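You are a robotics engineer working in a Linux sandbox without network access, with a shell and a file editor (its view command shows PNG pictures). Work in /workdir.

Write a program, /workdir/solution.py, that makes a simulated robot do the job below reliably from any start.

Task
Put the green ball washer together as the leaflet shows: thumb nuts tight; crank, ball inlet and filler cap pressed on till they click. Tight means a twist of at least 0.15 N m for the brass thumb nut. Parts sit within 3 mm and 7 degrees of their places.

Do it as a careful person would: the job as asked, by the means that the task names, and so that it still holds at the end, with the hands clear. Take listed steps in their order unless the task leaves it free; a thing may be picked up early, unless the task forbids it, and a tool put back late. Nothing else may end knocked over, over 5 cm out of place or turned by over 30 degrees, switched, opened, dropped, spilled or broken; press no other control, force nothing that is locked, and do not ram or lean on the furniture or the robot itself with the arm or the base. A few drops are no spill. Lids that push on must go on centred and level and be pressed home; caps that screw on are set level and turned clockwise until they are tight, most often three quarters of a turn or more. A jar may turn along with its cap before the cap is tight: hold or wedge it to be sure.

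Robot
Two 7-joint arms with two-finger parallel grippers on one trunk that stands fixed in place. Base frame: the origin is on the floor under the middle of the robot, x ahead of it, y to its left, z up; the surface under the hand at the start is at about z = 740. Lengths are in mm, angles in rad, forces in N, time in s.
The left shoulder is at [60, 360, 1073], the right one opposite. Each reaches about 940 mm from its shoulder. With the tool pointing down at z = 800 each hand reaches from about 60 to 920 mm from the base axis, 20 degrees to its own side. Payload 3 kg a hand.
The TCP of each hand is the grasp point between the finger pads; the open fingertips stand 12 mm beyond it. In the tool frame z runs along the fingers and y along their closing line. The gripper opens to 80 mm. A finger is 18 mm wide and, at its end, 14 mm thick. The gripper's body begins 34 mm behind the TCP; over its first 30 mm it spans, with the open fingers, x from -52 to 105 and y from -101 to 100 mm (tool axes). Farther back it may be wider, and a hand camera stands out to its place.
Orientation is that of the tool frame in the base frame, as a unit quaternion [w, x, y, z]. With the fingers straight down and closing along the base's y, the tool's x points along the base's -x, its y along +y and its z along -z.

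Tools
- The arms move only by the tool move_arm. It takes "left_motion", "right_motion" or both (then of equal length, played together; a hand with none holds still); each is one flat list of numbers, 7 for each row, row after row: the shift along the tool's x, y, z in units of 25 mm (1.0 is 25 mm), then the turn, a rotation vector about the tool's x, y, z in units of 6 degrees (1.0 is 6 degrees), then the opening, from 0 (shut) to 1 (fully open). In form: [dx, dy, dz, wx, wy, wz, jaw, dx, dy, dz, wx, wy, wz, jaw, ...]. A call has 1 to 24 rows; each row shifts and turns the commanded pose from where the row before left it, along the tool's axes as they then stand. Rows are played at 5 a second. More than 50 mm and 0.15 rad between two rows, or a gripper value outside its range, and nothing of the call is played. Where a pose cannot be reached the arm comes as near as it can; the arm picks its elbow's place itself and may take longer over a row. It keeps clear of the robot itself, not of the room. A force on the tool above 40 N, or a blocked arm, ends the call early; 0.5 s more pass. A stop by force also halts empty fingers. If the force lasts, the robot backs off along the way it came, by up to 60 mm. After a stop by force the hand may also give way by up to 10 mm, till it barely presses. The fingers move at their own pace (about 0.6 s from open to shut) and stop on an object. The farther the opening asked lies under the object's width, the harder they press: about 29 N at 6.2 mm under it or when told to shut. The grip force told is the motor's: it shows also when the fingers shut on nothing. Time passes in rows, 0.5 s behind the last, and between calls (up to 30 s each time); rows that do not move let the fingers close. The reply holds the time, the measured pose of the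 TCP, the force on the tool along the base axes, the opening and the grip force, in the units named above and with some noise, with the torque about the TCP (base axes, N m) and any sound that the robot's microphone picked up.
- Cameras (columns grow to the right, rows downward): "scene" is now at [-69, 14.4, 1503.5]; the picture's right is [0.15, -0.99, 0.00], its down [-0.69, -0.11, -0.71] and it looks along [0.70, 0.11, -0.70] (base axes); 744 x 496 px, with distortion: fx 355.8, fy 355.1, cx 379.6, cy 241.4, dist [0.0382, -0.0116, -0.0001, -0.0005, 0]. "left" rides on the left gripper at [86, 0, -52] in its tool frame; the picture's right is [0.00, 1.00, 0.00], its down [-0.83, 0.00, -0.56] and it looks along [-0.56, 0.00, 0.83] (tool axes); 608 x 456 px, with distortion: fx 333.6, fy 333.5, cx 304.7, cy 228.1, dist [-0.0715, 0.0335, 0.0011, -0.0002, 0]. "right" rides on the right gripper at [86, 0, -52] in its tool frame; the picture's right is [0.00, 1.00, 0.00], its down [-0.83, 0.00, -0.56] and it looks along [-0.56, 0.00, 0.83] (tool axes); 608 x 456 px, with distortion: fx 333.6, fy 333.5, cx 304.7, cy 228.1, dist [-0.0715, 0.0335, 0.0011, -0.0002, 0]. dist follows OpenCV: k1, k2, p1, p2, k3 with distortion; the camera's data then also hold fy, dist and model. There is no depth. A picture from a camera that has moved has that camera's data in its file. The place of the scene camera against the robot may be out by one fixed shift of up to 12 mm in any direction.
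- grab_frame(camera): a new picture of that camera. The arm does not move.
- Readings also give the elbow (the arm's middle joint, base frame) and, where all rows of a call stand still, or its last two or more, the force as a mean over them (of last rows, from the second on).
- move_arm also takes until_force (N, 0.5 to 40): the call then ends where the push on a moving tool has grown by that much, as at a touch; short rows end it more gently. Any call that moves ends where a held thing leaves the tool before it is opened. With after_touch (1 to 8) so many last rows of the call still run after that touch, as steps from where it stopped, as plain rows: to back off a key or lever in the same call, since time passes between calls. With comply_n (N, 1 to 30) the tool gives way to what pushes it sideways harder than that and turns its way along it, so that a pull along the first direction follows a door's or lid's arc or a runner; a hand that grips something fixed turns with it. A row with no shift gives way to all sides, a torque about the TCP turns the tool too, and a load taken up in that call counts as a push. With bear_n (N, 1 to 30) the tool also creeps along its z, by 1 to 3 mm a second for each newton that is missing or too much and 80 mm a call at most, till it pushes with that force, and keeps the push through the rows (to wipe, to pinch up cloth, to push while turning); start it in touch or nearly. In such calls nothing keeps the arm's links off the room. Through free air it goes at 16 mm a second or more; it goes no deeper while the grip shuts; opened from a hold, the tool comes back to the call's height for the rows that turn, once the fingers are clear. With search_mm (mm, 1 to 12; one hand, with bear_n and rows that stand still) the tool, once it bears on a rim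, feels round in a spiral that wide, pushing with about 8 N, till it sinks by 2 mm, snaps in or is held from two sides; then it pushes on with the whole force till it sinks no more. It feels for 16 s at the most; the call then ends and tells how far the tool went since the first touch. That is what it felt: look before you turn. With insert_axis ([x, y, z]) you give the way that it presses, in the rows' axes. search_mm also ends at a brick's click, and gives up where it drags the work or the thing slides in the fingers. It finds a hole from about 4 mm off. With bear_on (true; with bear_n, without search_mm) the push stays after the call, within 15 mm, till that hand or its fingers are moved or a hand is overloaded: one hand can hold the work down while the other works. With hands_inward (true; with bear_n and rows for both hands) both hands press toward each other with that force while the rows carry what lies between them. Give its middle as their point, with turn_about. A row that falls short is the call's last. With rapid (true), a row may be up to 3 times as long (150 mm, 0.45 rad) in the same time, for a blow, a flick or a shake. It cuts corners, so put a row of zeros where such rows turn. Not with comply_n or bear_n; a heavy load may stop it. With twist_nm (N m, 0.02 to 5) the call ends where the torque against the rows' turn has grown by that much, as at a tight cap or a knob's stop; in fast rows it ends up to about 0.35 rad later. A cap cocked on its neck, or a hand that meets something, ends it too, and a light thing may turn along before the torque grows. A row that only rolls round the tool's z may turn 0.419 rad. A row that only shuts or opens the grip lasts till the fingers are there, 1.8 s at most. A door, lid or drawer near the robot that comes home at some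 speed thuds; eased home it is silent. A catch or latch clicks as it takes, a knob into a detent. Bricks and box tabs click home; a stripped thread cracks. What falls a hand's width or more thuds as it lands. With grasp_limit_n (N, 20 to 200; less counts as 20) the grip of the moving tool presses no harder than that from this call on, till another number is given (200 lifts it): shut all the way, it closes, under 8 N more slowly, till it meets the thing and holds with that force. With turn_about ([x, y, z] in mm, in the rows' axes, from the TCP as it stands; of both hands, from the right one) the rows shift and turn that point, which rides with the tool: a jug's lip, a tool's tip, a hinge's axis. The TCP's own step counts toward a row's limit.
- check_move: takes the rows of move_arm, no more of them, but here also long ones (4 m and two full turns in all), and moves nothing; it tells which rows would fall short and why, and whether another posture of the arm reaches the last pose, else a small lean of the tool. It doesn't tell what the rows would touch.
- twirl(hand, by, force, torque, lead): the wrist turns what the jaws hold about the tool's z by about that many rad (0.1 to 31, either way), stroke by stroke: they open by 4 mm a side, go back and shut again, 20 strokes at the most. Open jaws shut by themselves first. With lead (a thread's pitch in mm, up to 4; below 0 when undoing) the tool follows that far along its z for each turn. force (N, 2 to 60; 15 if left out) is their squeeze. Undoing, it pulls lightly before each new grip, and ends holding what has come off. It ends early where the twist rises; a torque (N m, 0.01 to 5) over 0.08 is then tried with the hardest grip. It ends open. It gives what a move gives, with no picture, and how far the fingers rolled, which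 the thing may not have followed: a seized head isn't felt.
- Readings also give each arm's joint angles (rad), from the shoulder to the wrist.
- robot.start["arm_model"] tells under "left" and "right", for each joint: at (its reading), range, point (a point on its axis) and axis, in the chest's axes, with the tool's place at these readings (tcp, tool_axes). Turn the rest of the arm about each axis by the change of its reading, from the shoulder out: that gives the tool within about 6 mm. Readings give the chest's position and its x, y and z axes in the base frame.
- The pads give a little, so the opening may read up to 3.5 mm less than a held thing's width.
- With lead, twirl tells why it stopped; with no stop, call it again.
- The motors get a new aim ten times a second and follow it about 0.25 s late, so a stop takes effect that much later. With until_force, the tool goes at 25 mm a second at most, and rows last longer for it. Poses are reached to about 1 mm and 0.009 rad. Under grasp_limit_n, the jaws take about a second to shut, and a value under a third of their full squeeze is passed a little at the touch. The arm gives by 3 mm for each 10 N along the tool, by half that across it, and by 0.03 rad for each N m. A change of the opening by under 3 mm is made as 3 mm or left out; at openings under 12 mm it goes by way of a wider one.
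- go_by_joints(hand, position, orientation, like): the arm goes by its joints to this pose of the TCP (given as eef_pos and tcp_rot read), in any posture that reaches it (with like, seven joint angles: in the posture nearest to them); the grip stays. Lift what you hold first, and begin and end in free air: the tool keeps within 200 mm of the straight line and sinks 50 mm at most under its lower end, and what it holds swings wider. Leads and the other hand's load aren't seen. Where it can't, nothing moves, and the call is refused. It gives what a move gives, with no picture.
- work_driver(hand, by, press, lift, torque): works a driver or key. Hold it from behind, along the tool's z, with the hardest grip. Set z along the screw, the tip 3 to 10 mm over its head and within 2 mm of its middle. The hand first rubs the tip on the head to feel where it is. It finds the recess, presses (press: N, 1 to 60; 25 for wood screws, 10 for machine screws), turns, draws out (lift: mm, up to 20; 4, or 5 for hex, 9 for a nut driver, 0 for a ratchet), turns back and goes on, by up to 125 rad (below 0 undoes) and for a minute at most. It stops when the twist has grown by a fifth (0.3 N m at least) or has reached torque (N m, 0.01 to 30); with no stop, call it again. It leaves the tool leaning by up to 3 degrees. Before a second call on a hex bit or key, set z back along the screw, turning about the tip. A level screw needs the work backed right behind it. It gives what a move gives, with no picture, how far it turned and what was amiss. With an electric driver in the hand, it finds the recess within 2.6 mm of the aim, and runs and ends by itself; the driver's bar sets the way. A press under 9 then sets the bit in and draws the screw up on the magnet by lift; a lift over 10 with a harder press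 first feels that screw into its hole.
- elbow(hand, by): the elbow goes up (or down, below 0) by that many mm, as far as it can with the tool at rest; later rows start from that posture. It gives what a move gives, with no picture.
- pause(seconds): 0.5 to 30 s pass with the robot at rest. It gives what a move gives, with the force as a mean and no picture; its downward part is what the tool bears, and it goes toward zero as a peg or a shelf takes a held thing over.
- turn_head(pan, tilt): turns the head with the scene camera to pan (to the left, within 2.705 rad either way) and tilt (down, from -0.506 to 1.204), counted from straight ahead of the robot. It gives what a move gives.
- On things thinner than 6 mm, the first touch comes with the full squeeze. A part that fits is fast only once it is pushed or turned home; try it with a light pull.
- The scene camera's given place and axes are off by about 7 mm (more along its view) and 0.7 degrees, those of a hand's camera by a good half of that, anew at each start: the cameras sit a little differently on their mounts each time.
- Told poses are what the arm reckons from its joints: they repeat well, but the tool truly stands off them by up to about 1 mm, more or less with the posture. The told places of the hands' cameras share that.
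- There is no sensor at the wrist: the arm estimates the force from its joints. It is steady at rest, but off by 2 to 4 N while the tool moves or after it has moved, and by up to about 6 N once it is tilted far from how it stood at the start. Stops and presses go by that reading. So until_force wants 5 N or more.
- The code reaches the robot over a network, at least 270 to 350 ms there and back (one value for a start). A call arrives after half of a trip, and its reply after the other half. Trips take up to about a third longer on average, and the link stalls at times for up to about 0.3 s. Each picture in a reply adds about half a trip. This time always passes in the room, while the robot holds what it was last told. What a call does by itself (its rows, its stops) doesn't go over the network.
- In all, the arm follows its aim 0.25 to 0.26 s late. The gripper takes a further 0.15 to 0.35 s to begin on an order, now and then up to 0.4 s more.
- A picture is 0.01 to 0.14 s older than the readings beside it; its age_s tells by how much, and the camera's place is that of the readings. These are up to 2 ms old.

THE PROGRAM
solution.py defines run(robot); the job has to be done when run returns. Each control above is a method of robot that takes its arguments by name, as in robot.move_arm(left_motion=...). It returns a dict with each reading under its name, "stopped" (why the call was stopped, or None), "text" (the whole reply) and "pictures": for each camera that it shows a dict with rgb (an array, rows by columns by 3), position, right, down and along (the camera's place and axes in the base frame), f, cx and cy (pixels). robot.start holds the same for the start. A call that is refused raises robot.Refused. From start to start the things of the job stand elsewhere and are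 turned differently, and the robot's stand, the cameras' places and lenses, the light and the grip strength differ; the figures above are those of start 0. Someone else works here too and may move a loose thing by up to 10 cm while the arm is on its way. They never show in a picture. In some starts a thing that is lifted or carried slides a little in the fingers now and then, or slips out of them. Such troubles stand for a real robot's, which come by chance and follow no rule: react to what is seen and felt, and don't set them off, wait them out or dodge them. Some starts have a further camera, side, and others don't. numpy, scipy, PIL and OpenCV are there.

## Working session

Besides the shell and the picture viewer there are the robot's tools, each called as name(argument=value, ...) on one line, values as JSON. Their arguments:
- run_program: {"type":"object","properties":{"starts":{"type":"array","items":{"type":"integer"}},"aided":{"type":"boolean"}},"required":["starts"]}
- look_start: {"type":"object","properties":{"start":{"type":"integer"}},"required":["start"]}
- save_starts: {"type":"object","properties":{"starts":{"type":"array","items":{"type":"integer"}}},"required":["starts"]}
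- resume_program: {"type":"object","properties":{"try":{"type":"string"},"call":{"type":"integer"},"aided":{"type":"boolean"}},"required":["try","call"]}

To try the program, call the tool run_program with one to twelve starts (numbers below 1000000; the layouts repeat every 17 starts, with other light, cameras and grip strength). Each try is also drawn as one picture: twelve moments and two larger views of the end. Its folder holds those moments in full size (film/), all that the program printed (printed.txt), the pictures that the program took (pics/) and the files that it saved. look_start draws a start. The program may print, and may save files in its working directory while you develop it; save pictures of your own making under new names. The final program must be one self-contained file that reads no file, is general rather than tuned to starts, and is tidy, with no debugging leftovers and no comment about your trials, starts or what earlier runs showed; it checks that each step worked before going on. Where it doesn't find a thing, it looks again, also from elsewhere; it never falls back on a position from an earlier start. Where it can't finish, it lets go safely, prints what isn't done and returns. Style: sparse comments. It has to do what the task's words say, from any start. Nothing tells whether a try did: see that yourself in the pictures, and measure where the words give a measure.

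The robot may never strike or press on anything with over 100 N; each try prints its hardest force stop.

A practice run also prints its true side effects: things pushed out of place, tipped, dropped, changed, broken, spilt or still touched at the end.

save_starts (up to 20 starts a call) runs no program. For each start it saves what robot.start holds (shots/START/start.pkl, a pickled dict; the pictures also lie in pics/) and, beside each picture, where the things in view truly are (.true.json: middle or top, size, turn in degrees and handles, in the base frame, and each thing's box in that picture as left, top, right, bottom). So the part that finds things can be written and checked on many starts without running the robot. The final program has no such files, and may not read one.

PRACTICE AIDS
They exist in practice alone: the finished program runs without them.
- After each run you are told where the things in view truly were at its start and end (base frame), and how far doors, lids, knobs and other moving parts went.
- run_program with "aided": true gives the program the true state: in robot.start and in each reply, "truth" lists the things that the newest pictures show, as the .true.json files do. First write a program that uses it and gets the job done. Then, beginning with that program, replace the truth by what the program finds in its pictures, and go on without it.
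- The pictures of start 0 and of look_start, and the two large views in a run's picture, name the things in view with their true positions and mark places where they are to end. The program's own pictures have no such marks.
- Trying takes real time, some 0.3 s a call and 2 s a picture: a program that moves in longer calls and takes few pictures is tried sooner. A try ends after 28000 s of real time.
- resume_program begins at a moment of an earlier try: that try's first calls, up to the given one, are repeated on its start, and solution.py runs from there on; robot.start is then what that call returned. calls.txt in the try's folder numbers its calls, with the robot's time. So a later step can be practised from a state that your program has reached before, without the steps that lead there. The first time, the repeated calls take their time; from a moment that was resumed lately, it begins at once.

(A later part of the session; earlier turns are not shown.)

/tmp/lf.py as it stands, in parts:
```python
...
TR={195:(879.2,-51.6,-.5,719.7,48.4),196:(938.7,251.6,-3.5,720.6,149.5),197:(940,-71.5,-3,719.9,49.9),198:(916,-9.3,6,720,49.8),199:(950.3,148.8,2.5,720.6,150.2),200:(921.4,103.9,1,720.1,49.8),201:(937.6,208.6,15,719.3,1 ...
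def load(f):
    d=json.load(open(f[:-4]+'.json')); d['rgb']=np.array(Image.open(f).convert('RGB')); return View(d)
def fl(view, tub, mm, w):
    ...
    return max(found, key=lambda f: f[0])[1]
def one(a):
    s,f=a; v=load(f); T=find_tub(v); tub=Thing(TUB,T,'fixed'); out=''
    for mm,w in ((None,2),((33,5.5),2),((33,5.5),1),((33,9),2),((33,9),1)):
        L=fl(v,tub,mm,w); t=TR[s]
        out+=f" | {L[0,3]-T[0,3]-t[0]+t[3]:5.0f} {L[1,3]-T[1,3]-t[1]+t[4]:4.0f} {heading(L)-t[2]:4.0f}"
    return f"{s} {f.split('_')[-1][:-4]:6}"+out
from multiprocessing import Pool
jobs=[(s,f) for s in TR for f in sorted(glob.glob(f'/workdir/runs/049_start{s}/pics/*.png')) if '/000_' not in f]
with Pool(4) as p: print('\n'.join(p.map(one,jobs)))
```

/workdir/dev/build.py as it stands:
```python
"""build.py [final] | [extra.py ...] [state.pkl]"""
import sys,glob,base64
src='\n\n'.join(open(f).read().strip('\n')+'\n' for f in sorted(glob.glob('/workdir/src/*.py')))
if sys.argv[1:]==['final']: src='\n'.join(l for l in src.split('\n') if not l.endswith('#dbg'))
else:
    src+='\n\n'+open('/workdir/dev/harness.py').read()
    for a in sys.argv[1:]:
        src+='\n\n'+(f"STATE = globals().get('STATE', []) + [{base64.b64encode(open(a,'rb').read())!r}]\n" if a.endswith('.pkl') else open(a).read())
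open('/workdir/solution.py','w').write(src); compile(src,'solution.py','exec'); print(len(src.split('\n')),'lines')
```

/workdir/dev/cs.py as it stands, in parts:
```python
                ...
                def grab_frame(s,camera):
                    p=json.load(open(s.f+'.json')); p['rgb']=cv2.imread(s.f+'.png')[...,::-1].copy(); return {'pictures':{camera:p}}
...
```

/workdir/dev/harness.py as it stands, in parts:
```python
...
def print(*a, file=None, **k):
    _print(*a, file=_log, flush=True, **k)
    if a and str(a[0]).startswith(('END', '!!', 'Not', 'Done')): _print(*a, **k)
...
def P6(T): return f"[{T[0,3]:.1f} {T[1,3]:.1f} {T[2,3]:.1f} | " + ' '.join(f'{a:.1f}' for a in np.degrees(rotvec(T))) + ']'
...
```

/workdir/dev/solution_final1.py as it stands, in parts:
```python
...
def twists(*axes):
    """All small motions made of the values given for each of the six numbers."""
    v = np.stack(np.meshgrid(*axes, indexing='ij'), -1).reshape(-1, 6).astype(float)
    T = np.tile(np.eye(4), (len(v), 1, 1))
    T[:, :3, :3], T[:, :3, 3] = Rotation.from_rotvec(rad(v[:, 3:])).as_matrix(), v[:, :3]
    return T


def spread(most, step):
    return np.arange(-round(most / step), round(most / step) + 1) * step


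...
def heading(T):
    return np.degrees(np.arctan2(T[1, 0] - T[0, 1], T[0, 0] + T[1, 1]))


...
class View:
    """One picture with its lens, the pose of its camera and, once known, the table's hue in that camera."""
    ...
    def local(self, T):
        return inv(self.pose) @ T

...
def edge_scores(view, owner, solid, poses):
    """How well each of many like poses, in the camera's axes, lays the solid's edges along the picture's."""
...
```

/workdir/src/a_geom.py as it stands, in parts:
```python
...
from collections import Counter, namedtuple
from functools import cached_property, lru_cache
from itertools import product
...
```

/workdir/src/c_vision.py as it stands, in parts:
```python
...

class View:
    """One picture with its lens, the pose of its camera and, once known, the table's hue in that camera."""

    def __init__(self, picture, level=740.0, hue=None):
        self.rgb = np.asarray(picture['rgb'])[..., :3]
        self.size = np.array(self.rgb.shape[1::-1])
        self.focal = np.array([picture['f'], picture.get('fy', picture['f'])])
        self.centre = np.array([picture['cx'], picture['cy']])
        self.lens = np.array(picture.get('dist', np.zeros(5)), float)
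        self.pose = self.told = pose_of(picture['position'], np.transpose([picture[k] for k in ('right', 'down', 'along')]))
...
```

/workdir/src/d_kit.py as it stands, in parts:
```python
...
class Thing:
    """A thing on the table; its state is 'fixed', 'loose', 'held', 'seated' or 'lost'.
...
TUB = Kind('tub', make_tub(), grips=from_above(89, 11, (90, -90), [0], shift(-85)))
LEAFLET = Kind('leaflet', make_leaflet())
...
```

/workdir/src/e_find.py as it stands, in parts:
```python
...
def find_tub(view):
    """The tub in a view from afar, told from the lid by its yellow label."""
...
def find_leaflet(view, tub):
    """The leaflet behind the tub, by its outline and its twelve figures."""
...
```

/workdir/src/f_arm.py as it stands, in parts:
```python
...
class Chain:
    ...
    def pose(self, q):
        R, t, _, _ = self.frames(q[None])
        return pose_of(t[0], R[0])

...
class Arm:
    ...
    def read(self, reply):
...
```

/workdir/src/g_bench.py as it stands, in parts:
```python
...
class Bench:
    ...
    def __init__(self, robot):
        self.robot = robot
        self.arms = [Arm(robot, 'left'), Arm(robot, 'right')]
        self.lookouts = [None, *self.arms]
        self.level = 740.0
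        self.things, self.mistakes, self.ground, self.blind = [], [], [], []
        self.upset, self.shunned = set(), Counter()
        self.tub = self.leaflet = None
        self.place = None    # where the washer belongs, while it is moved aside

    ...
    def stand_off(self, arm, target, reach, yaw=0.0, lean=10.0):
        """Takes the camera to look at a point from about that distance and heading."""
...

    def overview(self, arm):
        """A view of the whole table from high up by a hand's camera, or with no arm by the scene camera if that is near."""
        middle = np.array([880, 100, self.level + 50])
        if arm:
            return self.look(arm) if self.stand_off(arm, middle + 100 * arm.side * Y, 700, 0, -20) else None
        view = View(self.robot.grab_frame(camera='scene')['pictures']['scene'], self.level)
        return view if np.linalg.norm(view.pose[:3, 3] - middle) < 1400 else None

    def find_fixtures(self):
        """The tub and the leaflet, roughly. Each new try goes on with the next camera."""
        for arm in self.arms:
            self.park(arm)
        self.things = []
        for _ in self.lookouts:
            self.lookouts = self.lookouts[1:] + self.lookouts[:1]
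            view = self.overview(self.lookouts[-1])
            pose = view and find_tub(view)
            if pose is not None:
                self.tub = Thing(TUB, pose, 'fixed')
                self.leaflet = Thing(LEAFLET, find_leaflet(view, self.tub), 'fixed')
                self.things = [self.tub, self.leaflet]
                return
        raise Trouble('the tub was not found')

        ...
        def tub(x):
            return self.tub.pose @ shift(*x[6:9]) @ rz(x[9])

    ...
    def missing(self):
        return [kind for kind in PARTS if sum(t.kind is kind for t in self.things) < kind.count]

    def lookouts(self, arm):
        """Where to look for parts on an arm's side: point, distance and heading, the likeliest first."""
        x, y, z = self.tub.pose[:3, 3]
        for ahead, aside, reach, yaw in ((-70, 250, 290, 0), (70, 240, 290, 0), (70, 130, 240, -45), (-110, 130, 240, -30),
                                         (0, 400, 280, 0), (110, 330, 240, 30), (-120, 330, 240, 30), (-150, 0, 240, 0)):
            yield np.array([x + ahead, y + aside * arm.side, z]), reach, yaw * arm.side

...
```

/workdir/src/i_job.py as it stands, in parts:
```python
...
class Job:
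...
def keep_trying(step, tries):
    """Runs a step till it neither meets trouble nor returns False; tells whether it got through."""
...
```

View /workdir/v/a.png

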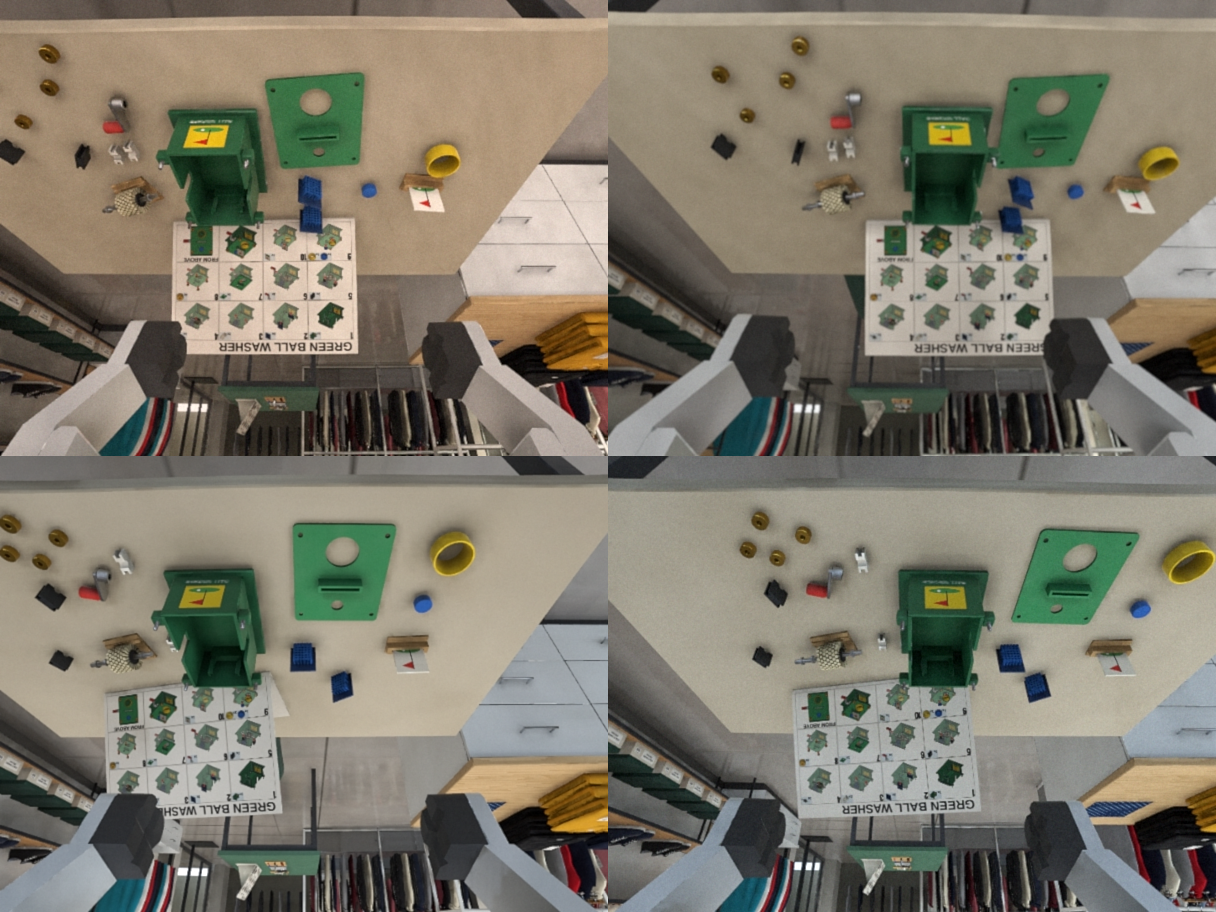

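```bash
cd /workdir && python3 - <<'E'
s=open('/tmp/lf.py').read()
s=s[:s.index('def one(a)')]+'''
def fine(view, L, z):
    poses = L @ twists(spread(36, 2), spread(24, 2), spread(z, 2) if z else 0, 0, 0, spread(10, 1))
    best = max(((edge_scores(view, None, LEAFLET.solid, view.local(p)), p) for p in np.array_split(poses, max(1, len(poses)//20000+1))), key=lambda e: e[0].max())
    return best[1][best[0].argmax()]
def half(f):
    d=json.load(open(f[:-4]+'.json')); im=np.array(Image.open(f).convert('RGB'))
    if 'scene' not in f:
        im=cv2.resize(im,None,fx=.5,fy=.5,interpolation=cv2.INTER_AREA)
        for k in ('f','fy'): d[k]/=2
        for k in ('cx','cy'): d[k]=(d[k]-.5)/2
    d['rgb']=im; return View(d)
def one(a):
    s,f=a; v=load(f); T=find_tub(v); tub=Thing(TUB,T,'fixed'); out=''
    L0=fl(v,tub,None,2)
    for L in (L0, fine(v,L0,0), fine(v,L0,10), fl(half(f),tub,None,2)):
        t=TR[s]
        out+=f" | {L[0,3]-T[0,3]-t[0]+t[3]:5.0f} {L[1,3]-T[1,3]-t[1]+t[4]:4.0f} {heading(L)-t[2]:4.0f}"
    return f"{s} {f.split('_')[-1][:-4]:6}"+out
'''+s[s.index('from multiprocessing'):]
open('/tmp/lf2.py','w').write(s)
E
python3 /tmp/lf2.py
```

```text
195 scene  |    -8    0    0 |   -10    0    0 |     6    0   -0 |    -8    0    0
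195 left   |    -8  -10    7 |    -9  -12    8 |    14   -2    0 |     8   -5    2
195 right  |    -8   -5    4 |    -8   -3    4 |     7   -6    4 |     4    0    0
196 scene  |     6   -2    2 |     6    2    1 |     4    2    1 |     6   -2    2
196 left   |     6   -2    2 |     4   -0    1 |    12   -2    2 |     6    3   -0
196 right  |    10   -2   -0 |    -0   -1   -0 |    14   -2    2 |     6   -2   -0
197 scene  |    -4    6   -1 |    -6    7    0 |    12    5   -1 |    -4    6   -1
197 left   |    -4   -4    3 |     2   -2    1 |     8   -2   -0 |     4   -4    1
197 right  |    -4   -4    1 |    -2   -2   -1 |     6   -2   -1 |    -4   -4   -1
198 scene  |     0   14    0 |     2   14    0 |     6   13    0 |     0   14    0
198 left   |   -12    4    6 |   -25   -3   10 |     4    5    3 |    -8    4    6
198 right  |    24    4    2 |    26   21   -3 |    10    6    2 |    16   14   -2
199 scene  |     6   -4    2 |     6   -2   -0 |   -12   -3   -0 |     6   -4    2
199 left   |     2    1    2 |     0    1    2 |     0    1    2 |     2    1    2
199 right  |     2   -4    2 |     2   -4    0 |     2   -4    0 |     2   -4    2
200 scene  |    -1   -4    1 |    -3   -6    1 |    15   -4    1 |    -1   -4    1
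200 left   |     3  -19    9 |   -36   -8   -1 |    10   -4   -0 |    -5   -4    1
200 right  |    23   -9   -1 |   -11   -1   -4 |     9   -3   -1 |    -1   -4   -1
201 scene  |    -2    2    1 |     0    0    1 |    10    5    0 |    -2    2    1
201 left   |    -6   -4    3 |    -4   -3    3 |    15    3    0 |     6    1   -1
201 right  |    22    1   -1 |     7   12   -6 |    17    2   -1 |     2    6   -5
```

```bash
cd /workdir && python3 - <<'E'
p='src/g_bench.py'; s=open(p).read()
old=s[s.index("    def overview(self, arm):"):s.index("    def find_fixtures(self):")]
new='''    def overview(self, arm):
        """A coarse view of the whole table from a hand held high, or with no arm from the scene camera if it is on the robot."""
        if arm is None:
            view = View(self.robot.grab_frame(camera='scene')['pictures']['scene'], self.level)
            return view if np.linalg.norm(view.pose[:3, 3] - self.robot.start['chest position']) < 600 else None
        if not self.stand_off(arm, np.array([880, 100 + 100 * arm.side, self.level + 50]), 700, 0, -20):
            return None
        return View(halved(self.robot.grab_frame(camera=arm.name)['pictures'][arm.name]), self.level)

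'''
s=s.replace(old,new); open(p,'w').write(s)
p='src/c_vision.py'; s=open(p).read()
s=s.replace('''class View:
''','''def halved(picture):
    lens = {key: picture[key] / 2 for key in ('f', 'fy', 'cx', 'cy') if key in picture}
    return {**picture, **lens, 'rgb': cv2.pyrDown(np.ascontiguousarray(picture['rgb']))}


class View:
''',1); open(p,'w').write(s)
s=open('/tmp/lf.py').read()
s=s[:s.index('def one(a)')]+'''
def one(a):
    s,f=a; d=json.load(open(f[:-4]+'.json')); d['rgb']=np.array(Image.open(f).convert('RGB'))
    v=View(halved(d)); T=find_tub(v); L=find_leaflet(v,Thing(TUB,T,'fixed')); t=TR[s]
    return f"{s} {f.split('_')[-1][:-4]:6} tub {T[0,3]-t[3]:4.0f} {T[1,3]-t[4]:4.0f} {heading(T):3.0f} | {L[0,3]-T[0,3]-t[0]+t[3]:5.0f} {L[1,3]-T[1,3]-t[1]+t[4]:4.0f} {heading(L)-t[2]:4.0f}"
'''+s[s.index('from multiprocessing'):].replace("'/000_' not in f","'/000_' not in f and 'scene' not in f")
open('/tmp/lf3.py','w').write(s)
E
python3 /tmp/lf3.py; sed -n 128,195p src/f_arm.py; grep -n "class Trouble" -A8 src/*.py
```

```text
195 left   tub   -1    4   0 |     4   -5    2
195 right  tub    6  -10   0 |     0   -5    4
196 left   tub   -2   -4   0 |     6    3   -0
196 right  tub   -7   -7   0 |     6   -2   -0
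197 left   tub   -8   -6   0 |     4   -4    1
197 right  tub   -5    4   0 |    -4   -4   -1
198 left   tub   -6    0   0 |    -8    4    6
198 right  tub    0    4   0 |     8   14   -2
199 left   tub    7    2   0 |     2    1    2
199 right  tub    6    2   0 |    -2   -4    2
200 left   tub   -2    4   0 |    -1   -4    3
200 right  tub   -8    2   0 |     3   -4   -1
201 left   tub    4   -2   0 |     6    1   -1
201 right  tub    7    3   0 |    -2   11   -7
    def hand(self):
        return Hand(max(self.jaw, self.opening), self.held and (self.held.kind.solid, self.grip))

    def play(self, poses, touching=False, **how):
        """Runs through poses, one a row, from the pose last aimed at. Returns why it stopped early, or None."""
        for first in range(0, len(poses), 24):
            path = [self.aim, *poses[first:first + 24]]
            steps = [inv(a) @ b for a, b in zip(path, path[1:])]
            rows = [float(v) for step in steps for v in (*step[:3, 3] / 25, *rotvec(step) / rad(6), self.jaw / 80)]
            try:
                stopped = self.read(self.robot.move_arm(**{self.name + '_motion': rows}, **how))['stopped']
            except self.robot.Refused as refusal:
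                raise Trouble(f'a move was refused: {refusal}') from None
            if stopped:
                fine = [between(a, b, part) for a, b in zip(path, path[1:]) for part in np.linspace(0, 1, 12)]
                near = min(fine, key=lambda T: distance(T, self.pose) + angle(T, self.pose))
                self.aim = near if 'until_force' in how and distance(near, self.pose) < 3 else self.pose
            elif not touching and (distance(path[-1], self.pose) > 6 or angle(path[-1], self.pose) > 5):
                self.aim, stopped = self.pose, 'fell short'
            else:
                self.aim = between(path[-1], self.pose, 0 if touching else 0.4)
            if self.held and ('left the tool' in str(stopped) or self.lost_grip()):
                self.opening = 0.0
                raise Trouble(f'the {self.held.kind.name} slipped out of the fingers')
            if stopped:
                return stopped
        return None

    def move(self, goal, speed=120.0, **how):
        return self.play(line(self.aim, goal, speed), **how)

    def feel(self, goal, force=12.0, speed=25.0):
        """Moves slowly till a touch; returns how far from the goal it ended."""
        self.move(goal, speed, touching=True, until_force=force)
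        return distance(self.pose, goal)

    def search(self, way, width):
        """Feels round on a rim for the hole."""
        self.play([self.aim] * 3, True, bear_n=6, search_mm=width, insert_axis=[float(v) for v in way @ self.aim[:3, :3]])
        self.aim = self.pose

    def rise(self, height):
        clear = shift(z=min(height, 20)) @ self.aim
        self.play(line(self.aim, clear, 30) + line(clear, shift(z=height) @ self.aim, 80))

    def wrist_passes(self, cloud, depth):
        """Whether the wrist stays clear when the hand sinks that far, if need be with the elbow raised."""
        if self.chain.clearance(self.joints, cloud + depth * Z) < 8:
            self.read(self.robot.elbow(hand=self.name, by=200))
        return self.chain.clearance(self.joints, cloud + depth * Z) > 3

    def swing(self, goal):
        """Goes to a pose by the joints, into the usual posture; tells whether a way was found."""
        x, y, z, w = Rotation.from_matrix(goal[:3, :3]).as_quat().tolist()
        try:
            self.read(self.robot.go_by_joints(hand=self.name, position=goal[:3, 3].tolist(), orientation=[w, x, y, z],
                                              like=self.chain.solve(goal)[0][0].tolist()))
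        except self.robot.Refused:
            return False
        self.aim = self.pose
        return True

    def set_jaw(self, opening):
        if opening != self.jaw:
            self.jaw = float(np.clip(opening, 0, 80))
            self.play([self.aim], touching=True)

    def line_up(self, goal, way):
src/f_arm.py:6:class Trouble(Exception):
src/f_arm.py-7-    """A step did not work out."""
src/f_arm.py-8-
src/f_arm.py-9-
src/f_arm.py-10-class Stuck(Exception):
src/f_arm.py-11-    """The job cannot go on."""
src/f_arm.py-12-
src/f_arm.py-13-
src/f_arm.py-14-class Chain:
```

```bash
cd /workdir && python3 - <<'E'
p='src/f_arm.py'; s=open(p).read()
s=s.replace('''            self.read(self.robot.elbow(hand=self.name, by=200))
''','''            with suppress(self.robot.Refused):
                self.read(self.robot.elbow(hand=self.name, by=200))
'''); open(p,'w').write(s)
p='src/a_geom.py'; s=open(p).read()
s=s.replace('from functools import','from contextlib import suppress\nfrom functools import'); open(p,'w').write(s)
E
cat > dev/x_over.py <<'E'
def main(spy):
    j = Job(spy); JOB[:] = [j]; b = j.bench
    b.lookouts = b.arms[::1 if int(spy.start['left_eef_pos'][0]) % 2 else -1]
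    first = b.lookouts[0].name
    ok = keep_trying(j.prepare, 3)
    print('!!', first, ok, 'tub', P6(b.tub.pose), 'leaflet', P6(b.leaflet.pose), 'missing', [k.name for k in b.missing()], len(b.things))
E
python3 dev/build.py dev/x_over.py
```

```text
2600 lines
```

run_program(starts=[221,195,198,200,201])

```text
start 221: the program ran to its end; ended at 45 s after 16 calls; force stops 0; side effects: none; picture: runs/050_start221/film.png
truly, at the start (base frame, mm): blue brush pad middle [805.0, 196.0, 770.0], turned -88.0 degrees; white lower bearing middle [603.0, -77.0, 748.0], turned -86.0 degrees; black upper bearing middle [662.0, -227.0, 756.0], turned -66.0 degrees; blue brush pad middle [902.0, 277.0, 770.0], turned -55.0 degrees; white lower bearing middle [785.0, -58.0, 748.0], turned -89.0 degrees; black upper bearing middle [825.0, -309.0, 756.0], turned -58.0 degrees; cream brush roller middle [805.0, -166.0, 772.0], turned 13.0 degrees; green washer lid middle [643.0, 258.0, 752.0], turned -91.0 degrees; white flag sign middle [799.0, 402.0, 780.0], turned -87.0 degrees; red-handled crank middle [642.0, -143.0, 750.0], turned -14.0 degrees; brass thumb nut middle [541.0, -214.0, 746.0], turned -89.0 degrees; brass thumb nut middle [586.0, -249.0, 746.0], turned -84.0 degrees; brass thumb nut middle [563.0, -158.0, 746.0], turned -107.0 degrees; brass thumb nut middle [601.0, -208.0, 746.0], turned -95.0 degrees; yellow ball inlet middle [590.0, 419.0, 755.0], turned -69.0 degrees; blue filler cap middle [688.0, 403.0, 750.0], turned -56.0 degrees
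truly, at the end (base frame, mm): blue brush pad middle [805.0, 196.0, 770.0], turned -88.0 degrees; white lower bearing middle [603.0, -77.0, 748.0], turned -86.0 degrees; black upper bearing middle [662.0, -227.0, 756.0], turned -66.0 degrees; blue brush pad middle [902.0, 277.0, 770.0], turned -55.0 degrees; white lower bearing middle [785.0, -58.0, 748.0], turned -89.0 degrees; black upper bearing middle [825.0, -309.0, 756.0], turned -58.0 degrees; cream brush roller middle [805.0, -166.0, 772.0], turned 13.0 degrees; green washer lid middle [643.0, 258.0, 752.0], turned -91.0 degrees; white flag sign middle [799.0, 402.0, 780.0], turned -87.0 degrees; red-handled crank middle [642.0, -143.0, 750.0], turned -14.0 degrees; brass thumb nut middle [541.0, -214.0, 746.0], turned -89.0 degrees; brass thumb nut middle [586.0, -249.0, 746.0], turned -84.0 degrees; brass thumb nut middle [563.0, -158.0, 746.0], turned -107.0 degrees; brass thumb nut middle [601.0, -208.0, 746.0], turned -95.0 degrees; yellow ball inlet middle [590.0, 419.0, 755.0], turned -69.0 degrees; blue filler cap middle [688.0, 403.0, 750.0], turned -56.0 degrees
!! Traceback (most recent call last):
  File "solution.py", line 2567, in run
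    main(spy)
    ~~~~^^^^^
  File "solution.py", line 2598, in main
    ok = keep_trying(j.prepare, 3)
  File "solution.py", line 2418, in keep_trying
    if step() is not False:
       ~~~~^^
  File "solution.py", line 1910, in prepare
    bench.survey(arm, 0, 2)
    ~~~~~~~~~~~~^^^^^^^^^^^
  File "solution.py", line 1675, in survey
    for lookout in list(self.lookouts(arm))[first:last]:
                        ~~~~~~~~~~~~~^^^^^
TypeError: 'list' object is not callable

TROUBLES [] {}
END calls 16 robot time 44 real 44 cpu 10

start 195: the program ran to its end; ended at 41 s after 15 calls; force stops 0; side effects: none; picture: runs/050_start195/film.png
truly, at the start (base frame, mm): blue brush pad middle [823.0, 194.0, 770.0], turned -88.0 degrees; white lower bearing middle [656.0, -65.0, 748.0], turned -60.0 degrees; black upper bearing middle [659.0, -242.0, 756.0], turned -85.0 degrees; blue brush pad middle [862.0, 250.0, 770.0], turned -86.0 degrees; white lower bearing middle [715.0, -166.0, 748.0], turned -103.0 degrees; black upper bearing middle [819.0, -300.0, 756.0], turned -112.0 degrees; cream brush roller middle [804.0, -168.0, 772.0], turned 13.0 degrees; green washer lid middle [662.0, 224.0, 752.0], turned -81.0 degrees; white flag sign middle [806.0, 405.0, 780.0], turned -89.0 degrees; red-handled crank middle [624.0, -140.0, 750.0], turned -15.0 degrees; brass thumb nut middle [562.0, -202.0, 746.0], turned -80.0 degrees; brass thumb nut middle [636.0, -308.0, 746.0], turned -112.0 degrees; brass thumb nut middle [549.0, -145.0, 746.0], turned -65.0 degrees; brass thumb nut middle [580.0, -281.0, 746.0], turned -119.0 degrees; yellow ball inlet middle [568.0, 401.0, 755.0], turned -112.0 degrees; blue filler cap middle [656.0,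 367.0, 750.0], turned -83.0 degrees
truly, at the end (base frame, mm): blue brush pad middle [823.0, 194.0, 770.0], turned -88.0 degrees; white lower bearing middle [656.0, -65.0, 748.0], turned -60.0 degrees; black upper bearing middle [659.0, -242.0, 756.0], turned -85.0 degrees; blue brush pad middle [862.0, 250.0, 770.0], turned -86.0 degrees; white lower bearing middle [715.0, -166.0, 748.0], turned -103.0 degrees; black upper bearing middle [819.0, -300.0, 756.0], turned -112.0 degrees; cream brush roller middle [804.0, -168.0, 772.0], turned 13.0 degrees; green washer lid middle [662.0, 224.0, 752.0], turned -81.0 degrees; white flag sign middle [806.0, 405.0, 780.0], turned -89.0 degrees; red-handled crank middle [624.0, -140.0, 750.0], turned -15.0 degrees; brass thumb nut middle [562.0, -202.0, 746.0], turned -80.0 degrees; brass thumb nut middle [636.0, -308.0, 746.0], turned -112.0 degrees; brass thumb nut middle [549.0, -145.0, 746.0], turned -65.0 degrees; brass thumb nut middle [580.0, -281.0, 746.0], turned -119.0 degrees; yellow ball inlet middle [568.0, 401.0, 755.0], turned -112.0 degrees; blue filler cap middle [656.0, 367.0, 750.0], turned -83.0 degrees
!! Traceback (most recent call last):
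  File "solution.py", line 2567, in run
    main(spy)
    ~~~~^^^^^
  File "solution.py", line 2598, in main
    ok = keep_trying(j.prepare, 3)
  File "solution.py", line 2418, in keep_trying
    if step() is not False:
       ~~~~^^
  File "solution.py", line 1910, in prepare
    bench.survey(arm, 0, 2)
    ~~~~~~~~~~~~^^^^^^^^^^^
  File "solution.py", line 1675, in survey
    for lookout in list(self.lookouts(arm))[first:last]:
                        ~~~~~~~~~~~~~^^^^^
TypeError: 'list' object is not callable

TROUBLES [] {}
END calls 15 robot time 40 real 43 cpu 10

start 198: the program ran to its end; ended at 41 s after 15 calls; force stops 0; side effects: none; picture: runs/050_start198/film.png
truly, at the start (base frame, mm): blue brush pad middle [824.0, 177.0, 770.0], turned -86.0 degrees; white lower bearing middle [824.0, -56.0, 748.0], turned -93.0 degrees; black upper bearing middle [660.0, -244.0, 756.0], turned -84.0 degrees; blue brush pad middle [874.0, 286.0, 770.0], turned -56.0 degrees; white lower bearing middle [644.0, -170.0, 748.0], turned -111.0 degrees; black upper bearing middle [778.0, -286.0, 756.0], turned -108.0 degrees; cream brush roller middle [815.0, -178.0, 772.0], turned -14.0 degrees; green washer lid middle [687.0, 215.0, 752.0], turned -88.0 degrees; white flag sign middle [825.0, 410.0, 780.0], turned -120.0 degrees; red-handled crank middle [638.0, -102.0, 750.0], turned -30.0 degrees; brass thumb nut middle [538.0, -83.0, 746.0], turned -89.0 degrees; brass thumb nut middle [595.0, -204.0, 746.0], turned -55.0 degrees; brass thumb nut middle [535.0, -148.0, 746.0], turned -86.0 degrees; brass thumb nut middle [636.0, -286.0, 746.0], turned -63.0 degrees; yellow ball inlet middle [573.0, 400.0, 755.0], turned -105.0 degrees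; blue filler cap middle [648.0, 406.0, 750.0], turned -100.0 degrees
truly, at the end (base frame, mm): blue brush pad middle [824.0, 177.0, 770.0], turned -86.0 degrees; white lower bearing middle [824.0, -56.0, 748.0], turned -93.0 degrees; black upper bearing middle [660.0, -244.0, 756.0], turned -84.0 degrees; blue brush pad middle [874.0, 286.0, 770.0], turned -56.0 degrees; white lower bearing middle [644.0, -170.0, 748.0], turned -111.0 degrees; black upper bearing middle [778.0, -286.0, 756.0], turned -108.0 degrees; cream brush roller middle [815.0, -178.0, 772.0], turned -14.0 degrees; green washer lid middle [687.0, 215.0, 752.0], turned -88.0 degrees; white flag sign middle [825.0, 410.0, 780.0], turned -120.0 degrees; red-handled crank middle [638.0, -102.0, 750.0], turned -30.0 degrees; brass thumb nut middle [538.0, -83.0, 746.0], turned -89.0 degrees; brass thumb nut middle [595.0, -204.0, 746.0], turned -55.0 degrees; brass thumb nut middle [535.0, -148.0, 746.0], turned -86.0 degrees; brass thumb nut middle [636.0, -286.0, 746.0], turned -63.0 degrees; yellow ball inlet middle [573.0, 400.0, 755.0], turned -105.0 degrees; blue filler cap middle [648.0, 406.0, 750.0], turned -100.0 degrees
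!! Traceback (most recent call last):
  File "solution.py", line 2567, in run
    main(spy)
    ~~~~^^^^^
  File "solution.py", line 2598, in main
    ok = keep_trying(j.prepare, 3)
  File "solution.py", line 2418, in keep_trying
    if step() is not False:
       ~~~~^^
  File "solution.py", line 1910, in prepare
    bench.survey(arm, 0, 2)
    ~~~~~~~~~~~~^^^^^^^^^^^
  File "solution.py", line 1675, in survey
    for lookout in list(self.lookouts(arm))[first:last]:
                        ~~~~~~~~~~~~~^^^^^
TypeError: 'list' object is not callable

TROUBLES [] {}
END calls 15 robot time 40 real 44 cpu 10

start 200: the program ran to its end; ended at 42 s after 15 calls; force stops 0; side effects: none; picture: runs/050_start200/film.png
truly, at the start (base frame, mm): blue brush pad middle [882.0, 211.0, 770.0], turned -99.0 degrees; white lower bearing middle [704.0, -115.0, 748.0], turned -87.0 degrees; black upper bearing middle [709.0, -207.0, 756.0], turned -114.0 degrees; blue brush pad middle [792.0, 210.0, 770.0], turned -117.0 degrees; white lower bearing middle [713.0, -146.0, 748.0], turned -91.0 degrees; black upper bearing middle [696.0, -336.0, 756.0], turned -64.0 degrees; cream brush roller middle [823.0, -164.0, 772.0], turned 20.0 degrees; green washer lid middle [660.0, 219.0, 752.0], turned -85.0 degrees; white flag sign middle [795.0, 432.0, 780.0], turned -94.0 degrees; red-handled crank middle [629.0, -111.0, 750.0], turned 3.0 degrees; brass thumb nut middle [528.0, -158.0, 746.0], turned -87.0 degrees; brass thumb nut middle [568.0, -287.0, 746.0], turned -119.0 degrees; brass thumb nut middle [579.0, -191.0, 746.0], turned -77.0 degrees; brass thumb nut middle [639.0, -274.0, 746.0], turned -90.0 degrees; yellow ball inlet middle [721.0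, 446.0, 755.0], turned -87.0 degrees; blue filler cap middle [809.0, 326.0, 750.0], turned -116.0 degrees
truly, at the end (base frame, mm): blue brush pad middle [882.0, 211.0, 770.0], turned -99.0 degrees; white lower bearing middle [704.0, -115.0, 748.0], turned -87.0 degrees; black upper bearing middle [709.0, -207.0, 756.0], turned -114.0 degrees; blue brush pad middle [792.0, 210.0, 770.0], turned -117.0 degrees; white lower bearing middle [713.0, -146.0, 748.0], turned -91.0 degrees; black upper bearing middle [696.0, -336.0, 756.0], turned -64.0 degrees; cream brush roller middle [823.0, -164.0, 772.0], turned 20.0 degrees; green washer lid middle [660.0, 219.0, 752.0], turned -85.0 degrees; white flag sign middle [795.0, 432.0, 780.0], turned -94.0 degrees; red-handled crank middle [629.0, -111.0, 750.0], turned 3.0 degrees; brass thumb nut middle [528.0, -158.0, 746.0], turned -87.0 degrees; brass thumb nut middle [568.0, -287.0, 746.0], turned -119.0 degrees; brass thumb nut middle [579.0, -191.0, 746.0], turned -77.0 degrees; brass thumb nut middle [639.0, -274.0, 746.0], turned -90.0 degrees; yellow ball inlet middle [721.0, 446.0, 755.0], turned -87.0 degrees; blue filler cap middle [809.0, 326.0, 750.0], turned -116.0 degrees
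!! Traceback (most recent call last):
  File "solution.py", line 2567, in run
    main(spy)
    ~~~~^^^^^
  File "solution.py", line 2598, in main
    ok = keep_trying(j.prepare, 3)
  File "solution.py", line 2418, in keep_trying
    if step() is not False:
       ~~~~^^
  File "solution.py", line 1910, in prepare
    bench.survey(arm, 0, 2)
    ~~~~~~~~~~~~^^^^^^^^^^^
  File "solution.py", line 1675, in survey
    for lookout in list(self.lookouts(arm))[first:last]:
                        ~~~~~~~~~~~~~^^^^^
TypeError: 'list' object is not callable

TROUBLES [] {}
END calls 15 robot time 41 real 44 cpu 10

start 201: the program ran to its end; ended at 43 s after 16 calls; force stops 0; side effects: none; picture: runs/050_start201/film.png
truly, at the start (base frame, mm): blue brush pad middle [839.0, 268.0, 770.0], turned -106.0 degrees; white lower bearing middle [805.0, 45.0, 748.0], turned -58.0 degrees; black upper bearing middle [657.0, -136.0, 756.0], turned -115.0 degrees; blue brush pad middle [844.0, 435.0, 770.0], turned -107.0 degrees; white lower bearing middle [720.0, -83.0, 748.0], turned -102.0 degrees; black upper bearing middle [712.0, -158.0, 756.0], turned -89.0 degrees; cream brush roller middle [789.0, -107.0, 772.0], turned -4.0 degrees; green washer lid middle [698.0, 336.0, 752.0], turned -93.0 degrees; white flag sign middle [766.0, 505.0, 780.0], turned -105.0 degrees; red-handled crank middle [586.0, -46.0, 750.0], turned 1.0 degrees; brass thumb nut middle [657.0, -7.0, 746.0], turned -85.0 degrees; brass thumb nut middle [580.0, -118.0, 746.0], turned -69.0 degrees; brass thumb nut middle [662.0, -54.0, 746.0], turned -69.0 degrees; brass thumb nut middle [564.0, -182.0, 746.0], turned -61.0 degrees; yellow ball inlet middle [627.0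, 514.0, 755.0], turned -71.0 degrees; blue filler cap middle [703.0, 455.0, 750.0], turned -89.0 degrees
truly, at the end (base frame, mm): blue brush pad middle [839.0, 268.0, 770.0], turned -106.0 degrees; white lower bearing middle [805.0, 45.0, 748.0], turned -58.0 degrees; black upper bearing middle [657.0, -136.0, 756.0], turned -115.0 degrees; blue brush pad middle [844.0, 435.0, 770.0], turned -107.0 degrees; white lower bearing middle [720.0, -83.0, 748.0], turned -102.0 degrees; black upper bearing middle [712.0, -158.0, 756.0], turned -89.0 degrees; cream brush roller middle [789.0, -107.0, 772.0], turned -4.0 degrees; green washer lid middle [698.0, 336.0, 752.0], turned -93.0 degrees; white flag sign middle [766.0, 505.0, 780.0], turned -105.0 degrees; red-handled crank middle [586.0, -46.0, 750.0], turned 1.0 degrees; brass thumb nut middle [657.0, -7.0, 746.0], turned -85.0 degrees; brass thumb nut middle [580.0, -118.0, 746.0], turned -69.0 degrees; brass thumb nut middle [662.0, -54.0, 746.0], turned -69.0 degrees; brass thumb nut middle [564.0, -182.0, 746.0], turned -61.0 degrees; yellow ball inlet middle [627.0, 514.0, 755.0], turned -71.0 degrees; blue filler cap middle [703.0, 455.0, 750.0], turned -89.0 degrees
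!! Traceback (most recent call last):
  File "solution.py", line 2567, in run
    main(spy)
    ~~~~^^^^^
  File "solution.py", line 2598, in main
    ok = keep_trying(j.prepare, 3)
  File "solution.py", line 2418, in keep_trying
    if step() is not False:
       ~~~~^^
  File "solution.py", line 1910, in prepare
    bench.survey(arm, 0, 2)
    ~~~~~~~~~~~~^^^^^^^^^^^
  File "solution.py", line 1675, in survey
    for lookout in list(self.lookouts(arm))[first:last]:
                        ~~~~~~~~~~~~~^^^^^
TypeError: 'list' object is not callable

TROUBLES [] {}
END calls 16 robot time 42 real 39 cpu 10
```

```bash
cd /workdir && grep -n "spotters" src/*.py; sed -i 's/self\.lookouts = \[None, \*self\.arms\]/self.spotters = [None, *self.arms]    # whose camera looks for the tub next; None is the scene camera/; s/for _ in self\.lookouts:/for _ in self.spotters:/; s/self\.lookouts = self\.lookouts\[1:\] + self\.lookouts\[:1\]/self.spotters = self.spotters[1:] + self.spotters[:1]/; s/self\.overview(self\.lookouts\[-1\])/self.overview(self.spotters[-1])/' src/g_bench.py && sed -i 's/lookouts/spotters/g' dev/x_over.py && grep -n "lookouts\|spotters\|overview\|halved" src/*.py && python3 dev/build.py dev/x_over.py
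```

```text
src/c_vision.py:11:def halved(picture):
src/g_bench.py:12:        self.spotters = [None, *self.arms]    # whose camera looks for the tub next; None is the scene camera
src/g_bench.py:149:    def overview(self, arm):
src/g_bench.py:156:        return View(halved(self.robot.grab_frame(camera=arm.name)['pictures'][arm.name]), self.level)
src/g_bench.py:163:        for _ in self.spotters:
src/g_bench.py:164:            self.spotters = self.spotters[1:] + self.spotters[:1]
src/g_bench.py:165:            view = self.overview(self.spotters[-1])
src/g_bench.py:383:    def lookouts(self, arm):
src/g_bench.py:391:        for lookout in list(self.lookouts(arm))[first:last]:
src/g_bench.py:410:        for count, (arm, lookout) in enumerate(close + [(arm, lookout) for arm in arms for lookout in self.lookouts(arm)]):
2600 lines
```

run_program(starts=[221,198,200,201])

```text
start 221: the program ran to its end; ended at 102 s after 36 calls; force stops 0; side effects: none; picture: runs/051_start221/film.png
truly, at the start (base frame, mm): blue brush pad middle [805.0, 196.0, 770.0], turned -88.0 degrees; white lower bearing middle [603.0, -77.0, 748.0], turned -86.0 degrees; black upper bearing middle [662.0, -227.0, 756.0], turned -66.0 degrees; blue brush pad middle [902.0, 277.0, 770.0], turned -55.0 degrees; white lower bearing middle [785.0, -58.0, 748.0], turned -89.0 degrees; black upper bearing middle [825.0, -309.0, 756.0], turned -58.0 degrees; cream brush roller middle [805.0, -166.0, 772.0], turned 13.0 degrees; green washer lid middle [643.0, 258.0, 752.0], turned -91.0 degrees; white flag sign middle [799.0, 402.0, 780.0], turned -87.0 degrees; red-handled crank middle [642.0, -143.0, 750.0], turned -14.0 degrees; brass thumb nut middle [541.0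, -214.0, 746.0], turned -89.0 degrees; brass thumb nut middle [586.0, -249.0, 746.0], turned -84.0 degrees; brass thumb nut middle [563.0, -158.0, 746.0], turned -107.0 degrees; brass thumb nut middle [601.0, -208.0, 746.0], turned -95.0 degrees; yellow ball inlet middle [590.0, 419.0, 755.0], turned -69.0 degrees; blue filler cap middle [688.0, 403.0, 750.0], turned -56.0 degrees
truly, at the end (base frame, mm): blue brush pad middle [805.0, 196.0, 770.0], turned -88.0 degrees; white lower bearing middle [603.0, -77.0, 748.0], turned -86.0 degrees; black upper bearing middle [662.0, -227.0, 756.0], turned -66.0 degrees; blue brush pad middle [902.0, 277.0, 770.0], turned -55.0 degrees; white lower bearing middle [785.0, -58.0, 748.0], turned -89.0 degrees; black upper bearing middle [825.0, -309.0, 756.0], turned -58.0 degrees; cream brush roller middle [805.0, -166.0, 772.0], turned 13.0 degrees; green washer lid middle [643.0, 258.0, 752.0], turned -91.0 degrees; white flag sign middle [799.0, 402.0, 780.0], turned -87.0 degrees; red-handled crank middle [642.0, -143.0, 750.0], turned -14.0 degrees; brass thumb nut middle [541.0, -214.0, 746.0], turned -89.0 degrees; brass thumb nut middle [586.0, -249.0, 746.0], turned -84.0 degrees; brass thumb nut middle [563.0, -158.0, 746.0], turned -107.0 degrees; brass thumb nut middle [601.0, -208.0, 746.0], turned -95.0 degrees; yellow ball inlet middle [590.0, 419.0, 755.0], turned -69.0 degrees; blue filler cap middle [688.0, 403.0, 750.0], turned -56.0 degrees
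!! left True tub [719.4 50.0 740.6 | 0.0 0.0 0.1] leaflet [925.4 -90.3 740.6 | 0.0 0.0 11.0] missing [] 18
TROUBLES [] {}
END calls 36 robot time 101 real 96 cpu 21

start 198: the program ran to its end; ended at 95 s after 33 calls; force stops 0; side effects: none; picture: runs/051_start198/film.png
truly, at the start (base frame, mm): blue brush pad middle [824.0, 177.0, 770.0], turned -86.0 degrees; white lower bearing middle [824.0, -56.0, 748.0], turned -93.0 degrees; black upper bearing middle [660.0, -244.0, 756.0], turned -84.0 degrees; blue brush pad middle [874.0, 286.0, 770.0], turned -56.0 degrees; white lower bearing middle [644.0, -170.0, 748.0], turned -111.0 degrees; black upper bearing middle [778.0, -286.0, 756.0], turned -108.0 degrees; cream brush roller middle [815.0, -178.0, 772.0], turned -14.0 degrees; green washer lid middle [687.0, 215.0, 752.0], turned -88.0 degrees; white flag sign middle [825.0, 410.0, 780.0], turned -120.0 degrees; red-handled crank middle [638.0, -102.0, 750.0], turned -30.0 degrees; brass thumb nut middle [538.0, -83.0, 746.0], turned -89.0 degrees; brass thumb nut middle [595.0, -204.0, 746.0], turned -55.0 degrees; brass thumb nut middle [535.0, -148.0, 746.0], turned -86.0 degrees; brass thumb nut middle [636.0, -286.0, 746.0], turned -63.0 degrees; yellow ball inlet middle [573.0, 400.0, 755.0], turned -105.0 degrees; blue filler cap middle [648.0, 406.0, 750.0], turned -100.0 degrees
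truly, at the end (base frame, mm): blue brush pad middle [824.0, 177.0, 770.0], turned -86.0 degrees; white lower bearing middle [824.0, -56.0, 748.0], turned -93.0 degrees; black upper bearing middle [660.0, -244.0, 756.0], turned -84.0 degrees; blue brush pad middle [874.0, 286.0, 770.0], turned -56.0 degrees; white lower bearing middle [644.0, -170.0, 748.0], turned -111.0 degrees; black upper bearing middle [778.0, -286.0, 756.0], turned -108.0 degrees; cream brush roller middle [815.0, -178.0, 772.0], turned -14.0 degrees; green washer lid middle [687.0, 215.0, 752.0], turned -88.0 degrees; white flag sign middle [825.0, 410.0, 780.0], turned -120.0 degrees; red-handled crank middle [638.0, -102.0, 750.0], turned -30.0 degrees; brass thumb nut middle [538.0, -83.0, 746.0], turned -89.0 degrees; brass thumb nut middle [595.0, -204.0, 746.0], turned -55.0 degrees; brass thumb nut middle [535.0, -148.0, 746.0], turned -86.0 degrees; brass thumb nut middle [636.0, -286.0, 746.0], turned -63.0 degrees; yellow ball inlet middle [573.0, 400.0, 755.0], turned -105.0 degrees; blue filler cap middle [648.0, 406.0, 750.0], turned -100.0 degrees
!! right True tub [720.0 49.5 740.9 | 0.0 0.0 -0.1] leaflet [915.0 -2.5 740.9 | 0.0 0.0 6.0] missing [] 18
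TROUBLES [] {}
END calls 33 robot time 94 real 94 cpu 22

start 200: the program ran to its end; ended at 100 s after 35 calls; force stops 0; side effects: none; picture: runs/051_start200/film.png
truly, at the start (base frame, mm): blue brush pad middle [882.0, 211.0, 770.0], turned -99.0 degrees; white lower bearing middle [704.0, -115.0, 748.0], turned -87.0 degrees; black upper bearing middle [709.0, -207.0, 756.0], turned -114.0 degrees; blue brush pad middle [792.0, 210.0, 770.0], turned -117.0 degrees; white lower bearing middle [713.0, -146.0, 748.0], turned -91.0 degrees; black upper bearing middle [696.0, -336.0, 756.0], turned -64.0 degrees; cream brush roller middle [823.0, -164.0, 772.0], turned 20.0 degrees; green washer lid middle [660.0, 219.0, 752.0], turned -85.0 degrees; white flag sign middle [795.0, 432.0, 780.0], turned -94.0 degrees; red-handled crank middle [629.0, -111.0, 750.0], turned 3.0 degrees; brass thumb nut middle [528.0, -158.0, 746.0], turned -87.0 degrees; brass thumb nut middle [568.0, -287.0, 746.0], turned -119.0 degrees; brass thumb nut middle [579.0, -191.0, 746.0], turned -77.0 degrees; brass thumb nut middle [639.0, -274.0, 746.0], turned -90.0 degrees; yellow ball inlet middle [721.0, 446.0, 755.0], turned -87.0 degrees; blue filler cap middle [809.0, 326.0, 750.0], turned -116.0 degrees
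truly, at the end (base frame, mm): blue brush pad middle [882.0, 211.0, 770.0], turned -99.0 degrees; white lower bearing middle [704.0, -115.0, 748.0], turned -87.0 degrees; black upper bearing middle [709.0, -207.0, 756.0], turned -114.0 degrees; blue brush pad middle [792.0, 210.0, 770.0], turned -117.0 degrees; white lower bearing middle [713.0, -146.0, 748.0], turned -91.0 degrees; black upper bearing middle [696.0, -336.0, 756.0], turned -64.0 degrees; cream brush roller middle [823.0, -164.0, 772.0], turned 20.0 degrees; green washer lid middle [660.0, 219.0, 752.0], turned -85.0 degrees; white flag sign middle [795.0, 432.0, 780.0], turned -94.0 degrees; red-handled crank middle [629.0, -111.0, 750.0], turned 3.0 degrees; brass thumb nut middle [528.0, -158.0, 746.0], turned -87.0 degrees; brass thumb nut middle [568.0, -287.0, 746.0], turned -119.0 degrees; brass thumb nut middle [579.0, -191.0, 746.0], turned -77.0 degrees; brass thumb nut middle [639.0, -274.0, 746.0], turned -90.0 degrees; yellow ball inlet middle [721.0, 446.0, 755.0], turned -87.0 degrees; blue filler cap middle [809.0, 326.0, 750.0], turned -116.0 degrees
!! right True tub [720.2 50.2 740.5 | 0.0 0.0 0.2] leaflet [921.1 104.3 740.5 | 0.0 0.0 1.5] missing [] 18
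TROUBLES [] {}
END calls 35 robot time 99 real 94 cpu 21

start 201: the program ran to its end; ended at 102 s after 36 calls; force stops 0; side effects: none; picture: runs/051_start201/film.png
truly, at the start (base frame, mm): blue brush pad middle [839.0, 268.0, 770.0], turned -106.0 degrees; white lower bearing middle [805.0, 45.0, 748.0], turned -58.0 degrees; black upper bearing middle [657.0, -136.0, 756.0], turned -115.0 degrees; blue brush pad middle [844.0, 435.0, 770.0], turned -107.0 degrees; white lower bearing middle [720.0, -83.0, 748.0], turned -102.0 degrees; black upper bearing middle [712.0, -158.0, 756.0], turned -89.0 degrees; cream brush roller middle [789.0, -107.0, 772.0], turned -4.0 degrees; green washer lid middle [698.0, 336.0, 752.0], turned -93.0 degrees; white flag sign middle [766.0, 505.0, 780.0], turned -105.0 degrees; red-handled crank middle [586.0, -46.0, 750.0], turned 1.0 degrees; brass thumb nut middle [657.0, -7.0, 746.0], turned -85.0 degrees; brass thumb nut middle [580.0, -118.0, 746.0], turned -69.0 degrees; brass thumb nut middle [662.0, -54.0, 746.0], turned -69.0 degrees; brass thumb nut middle [564.0, -182.0, 746.0], turned -61.0 degrees; yellow ball inlet middle [627.0, 514.0, 755.0], turned -71.0 degrees; blue filler cap middle [703.0, 455.0, 750.0], turned -89.0 degrees
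truly, at the end (base frame, mm): blue brush pad middle [839.0, 268.0, 770.0], turned -106.0 degrees; white lower bearing middle [805.0, 45.0, 748.0], turned -58.0 degrees; black upper bearing middle [657.0, -136.0, 756.0], turned -115.0 degrees; blue brush pad middle [844.0, 435.0, 770.0], turned -107.0 degrees; white lower bearing middle [720.0, -83.0, 748.0], turned -102.0 degrees; black upper bearing middle [712.0, -158.0, 756.0], turned -89.0 degrees; cream brush roller middle [789.0, -107.0, 772.0], turned -4.0 degrees; green washer lid middle [698.0, 336.0, 752.0], turned -93.0 degrees; white flag sign middle [766.0, 505.0, 780.0], turned -105.0 degrees; red-handled crank middle [586.0, -46.0, 750.0], turned 1.0 degrees; brass thumb nut middle [657.0, -7.0, 746.0], turned -85.0 degrees; brass thumb nut middle [580.0, -118.0, 746.0], turned -69.0 degrees; brass thumb nut middle [662.0, -54.0, 746.0], turned -69.0 degrees; brass thumb nut middle [564.0, -182.0, 746.0], turned -61.0 degrees; yellow ball inlet middle [627.0, 514.0, 755.0], turned -71.0 degrees; blue filler cap middle [703.0, 455.0, 750.0], turned -89.0 degrees
!! left True tub [719.4 149.9 740.7 | 0.0 0.0 0.3] leaflet [937.5 210.6 740.7 | 0.0 0.0 15.0] missing [] 18
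TROUBLES [] {}
END calls 36 robot time 101 real 97 cpu 23
```

```bash
cd /workdir && python3 dev/build.py final && grep -n "dbg\|traceback\|turn_head" solution.py; cp solution.py dev/solution_final2.py; cp -r src src_bak15
```

```text
2418 lines
```

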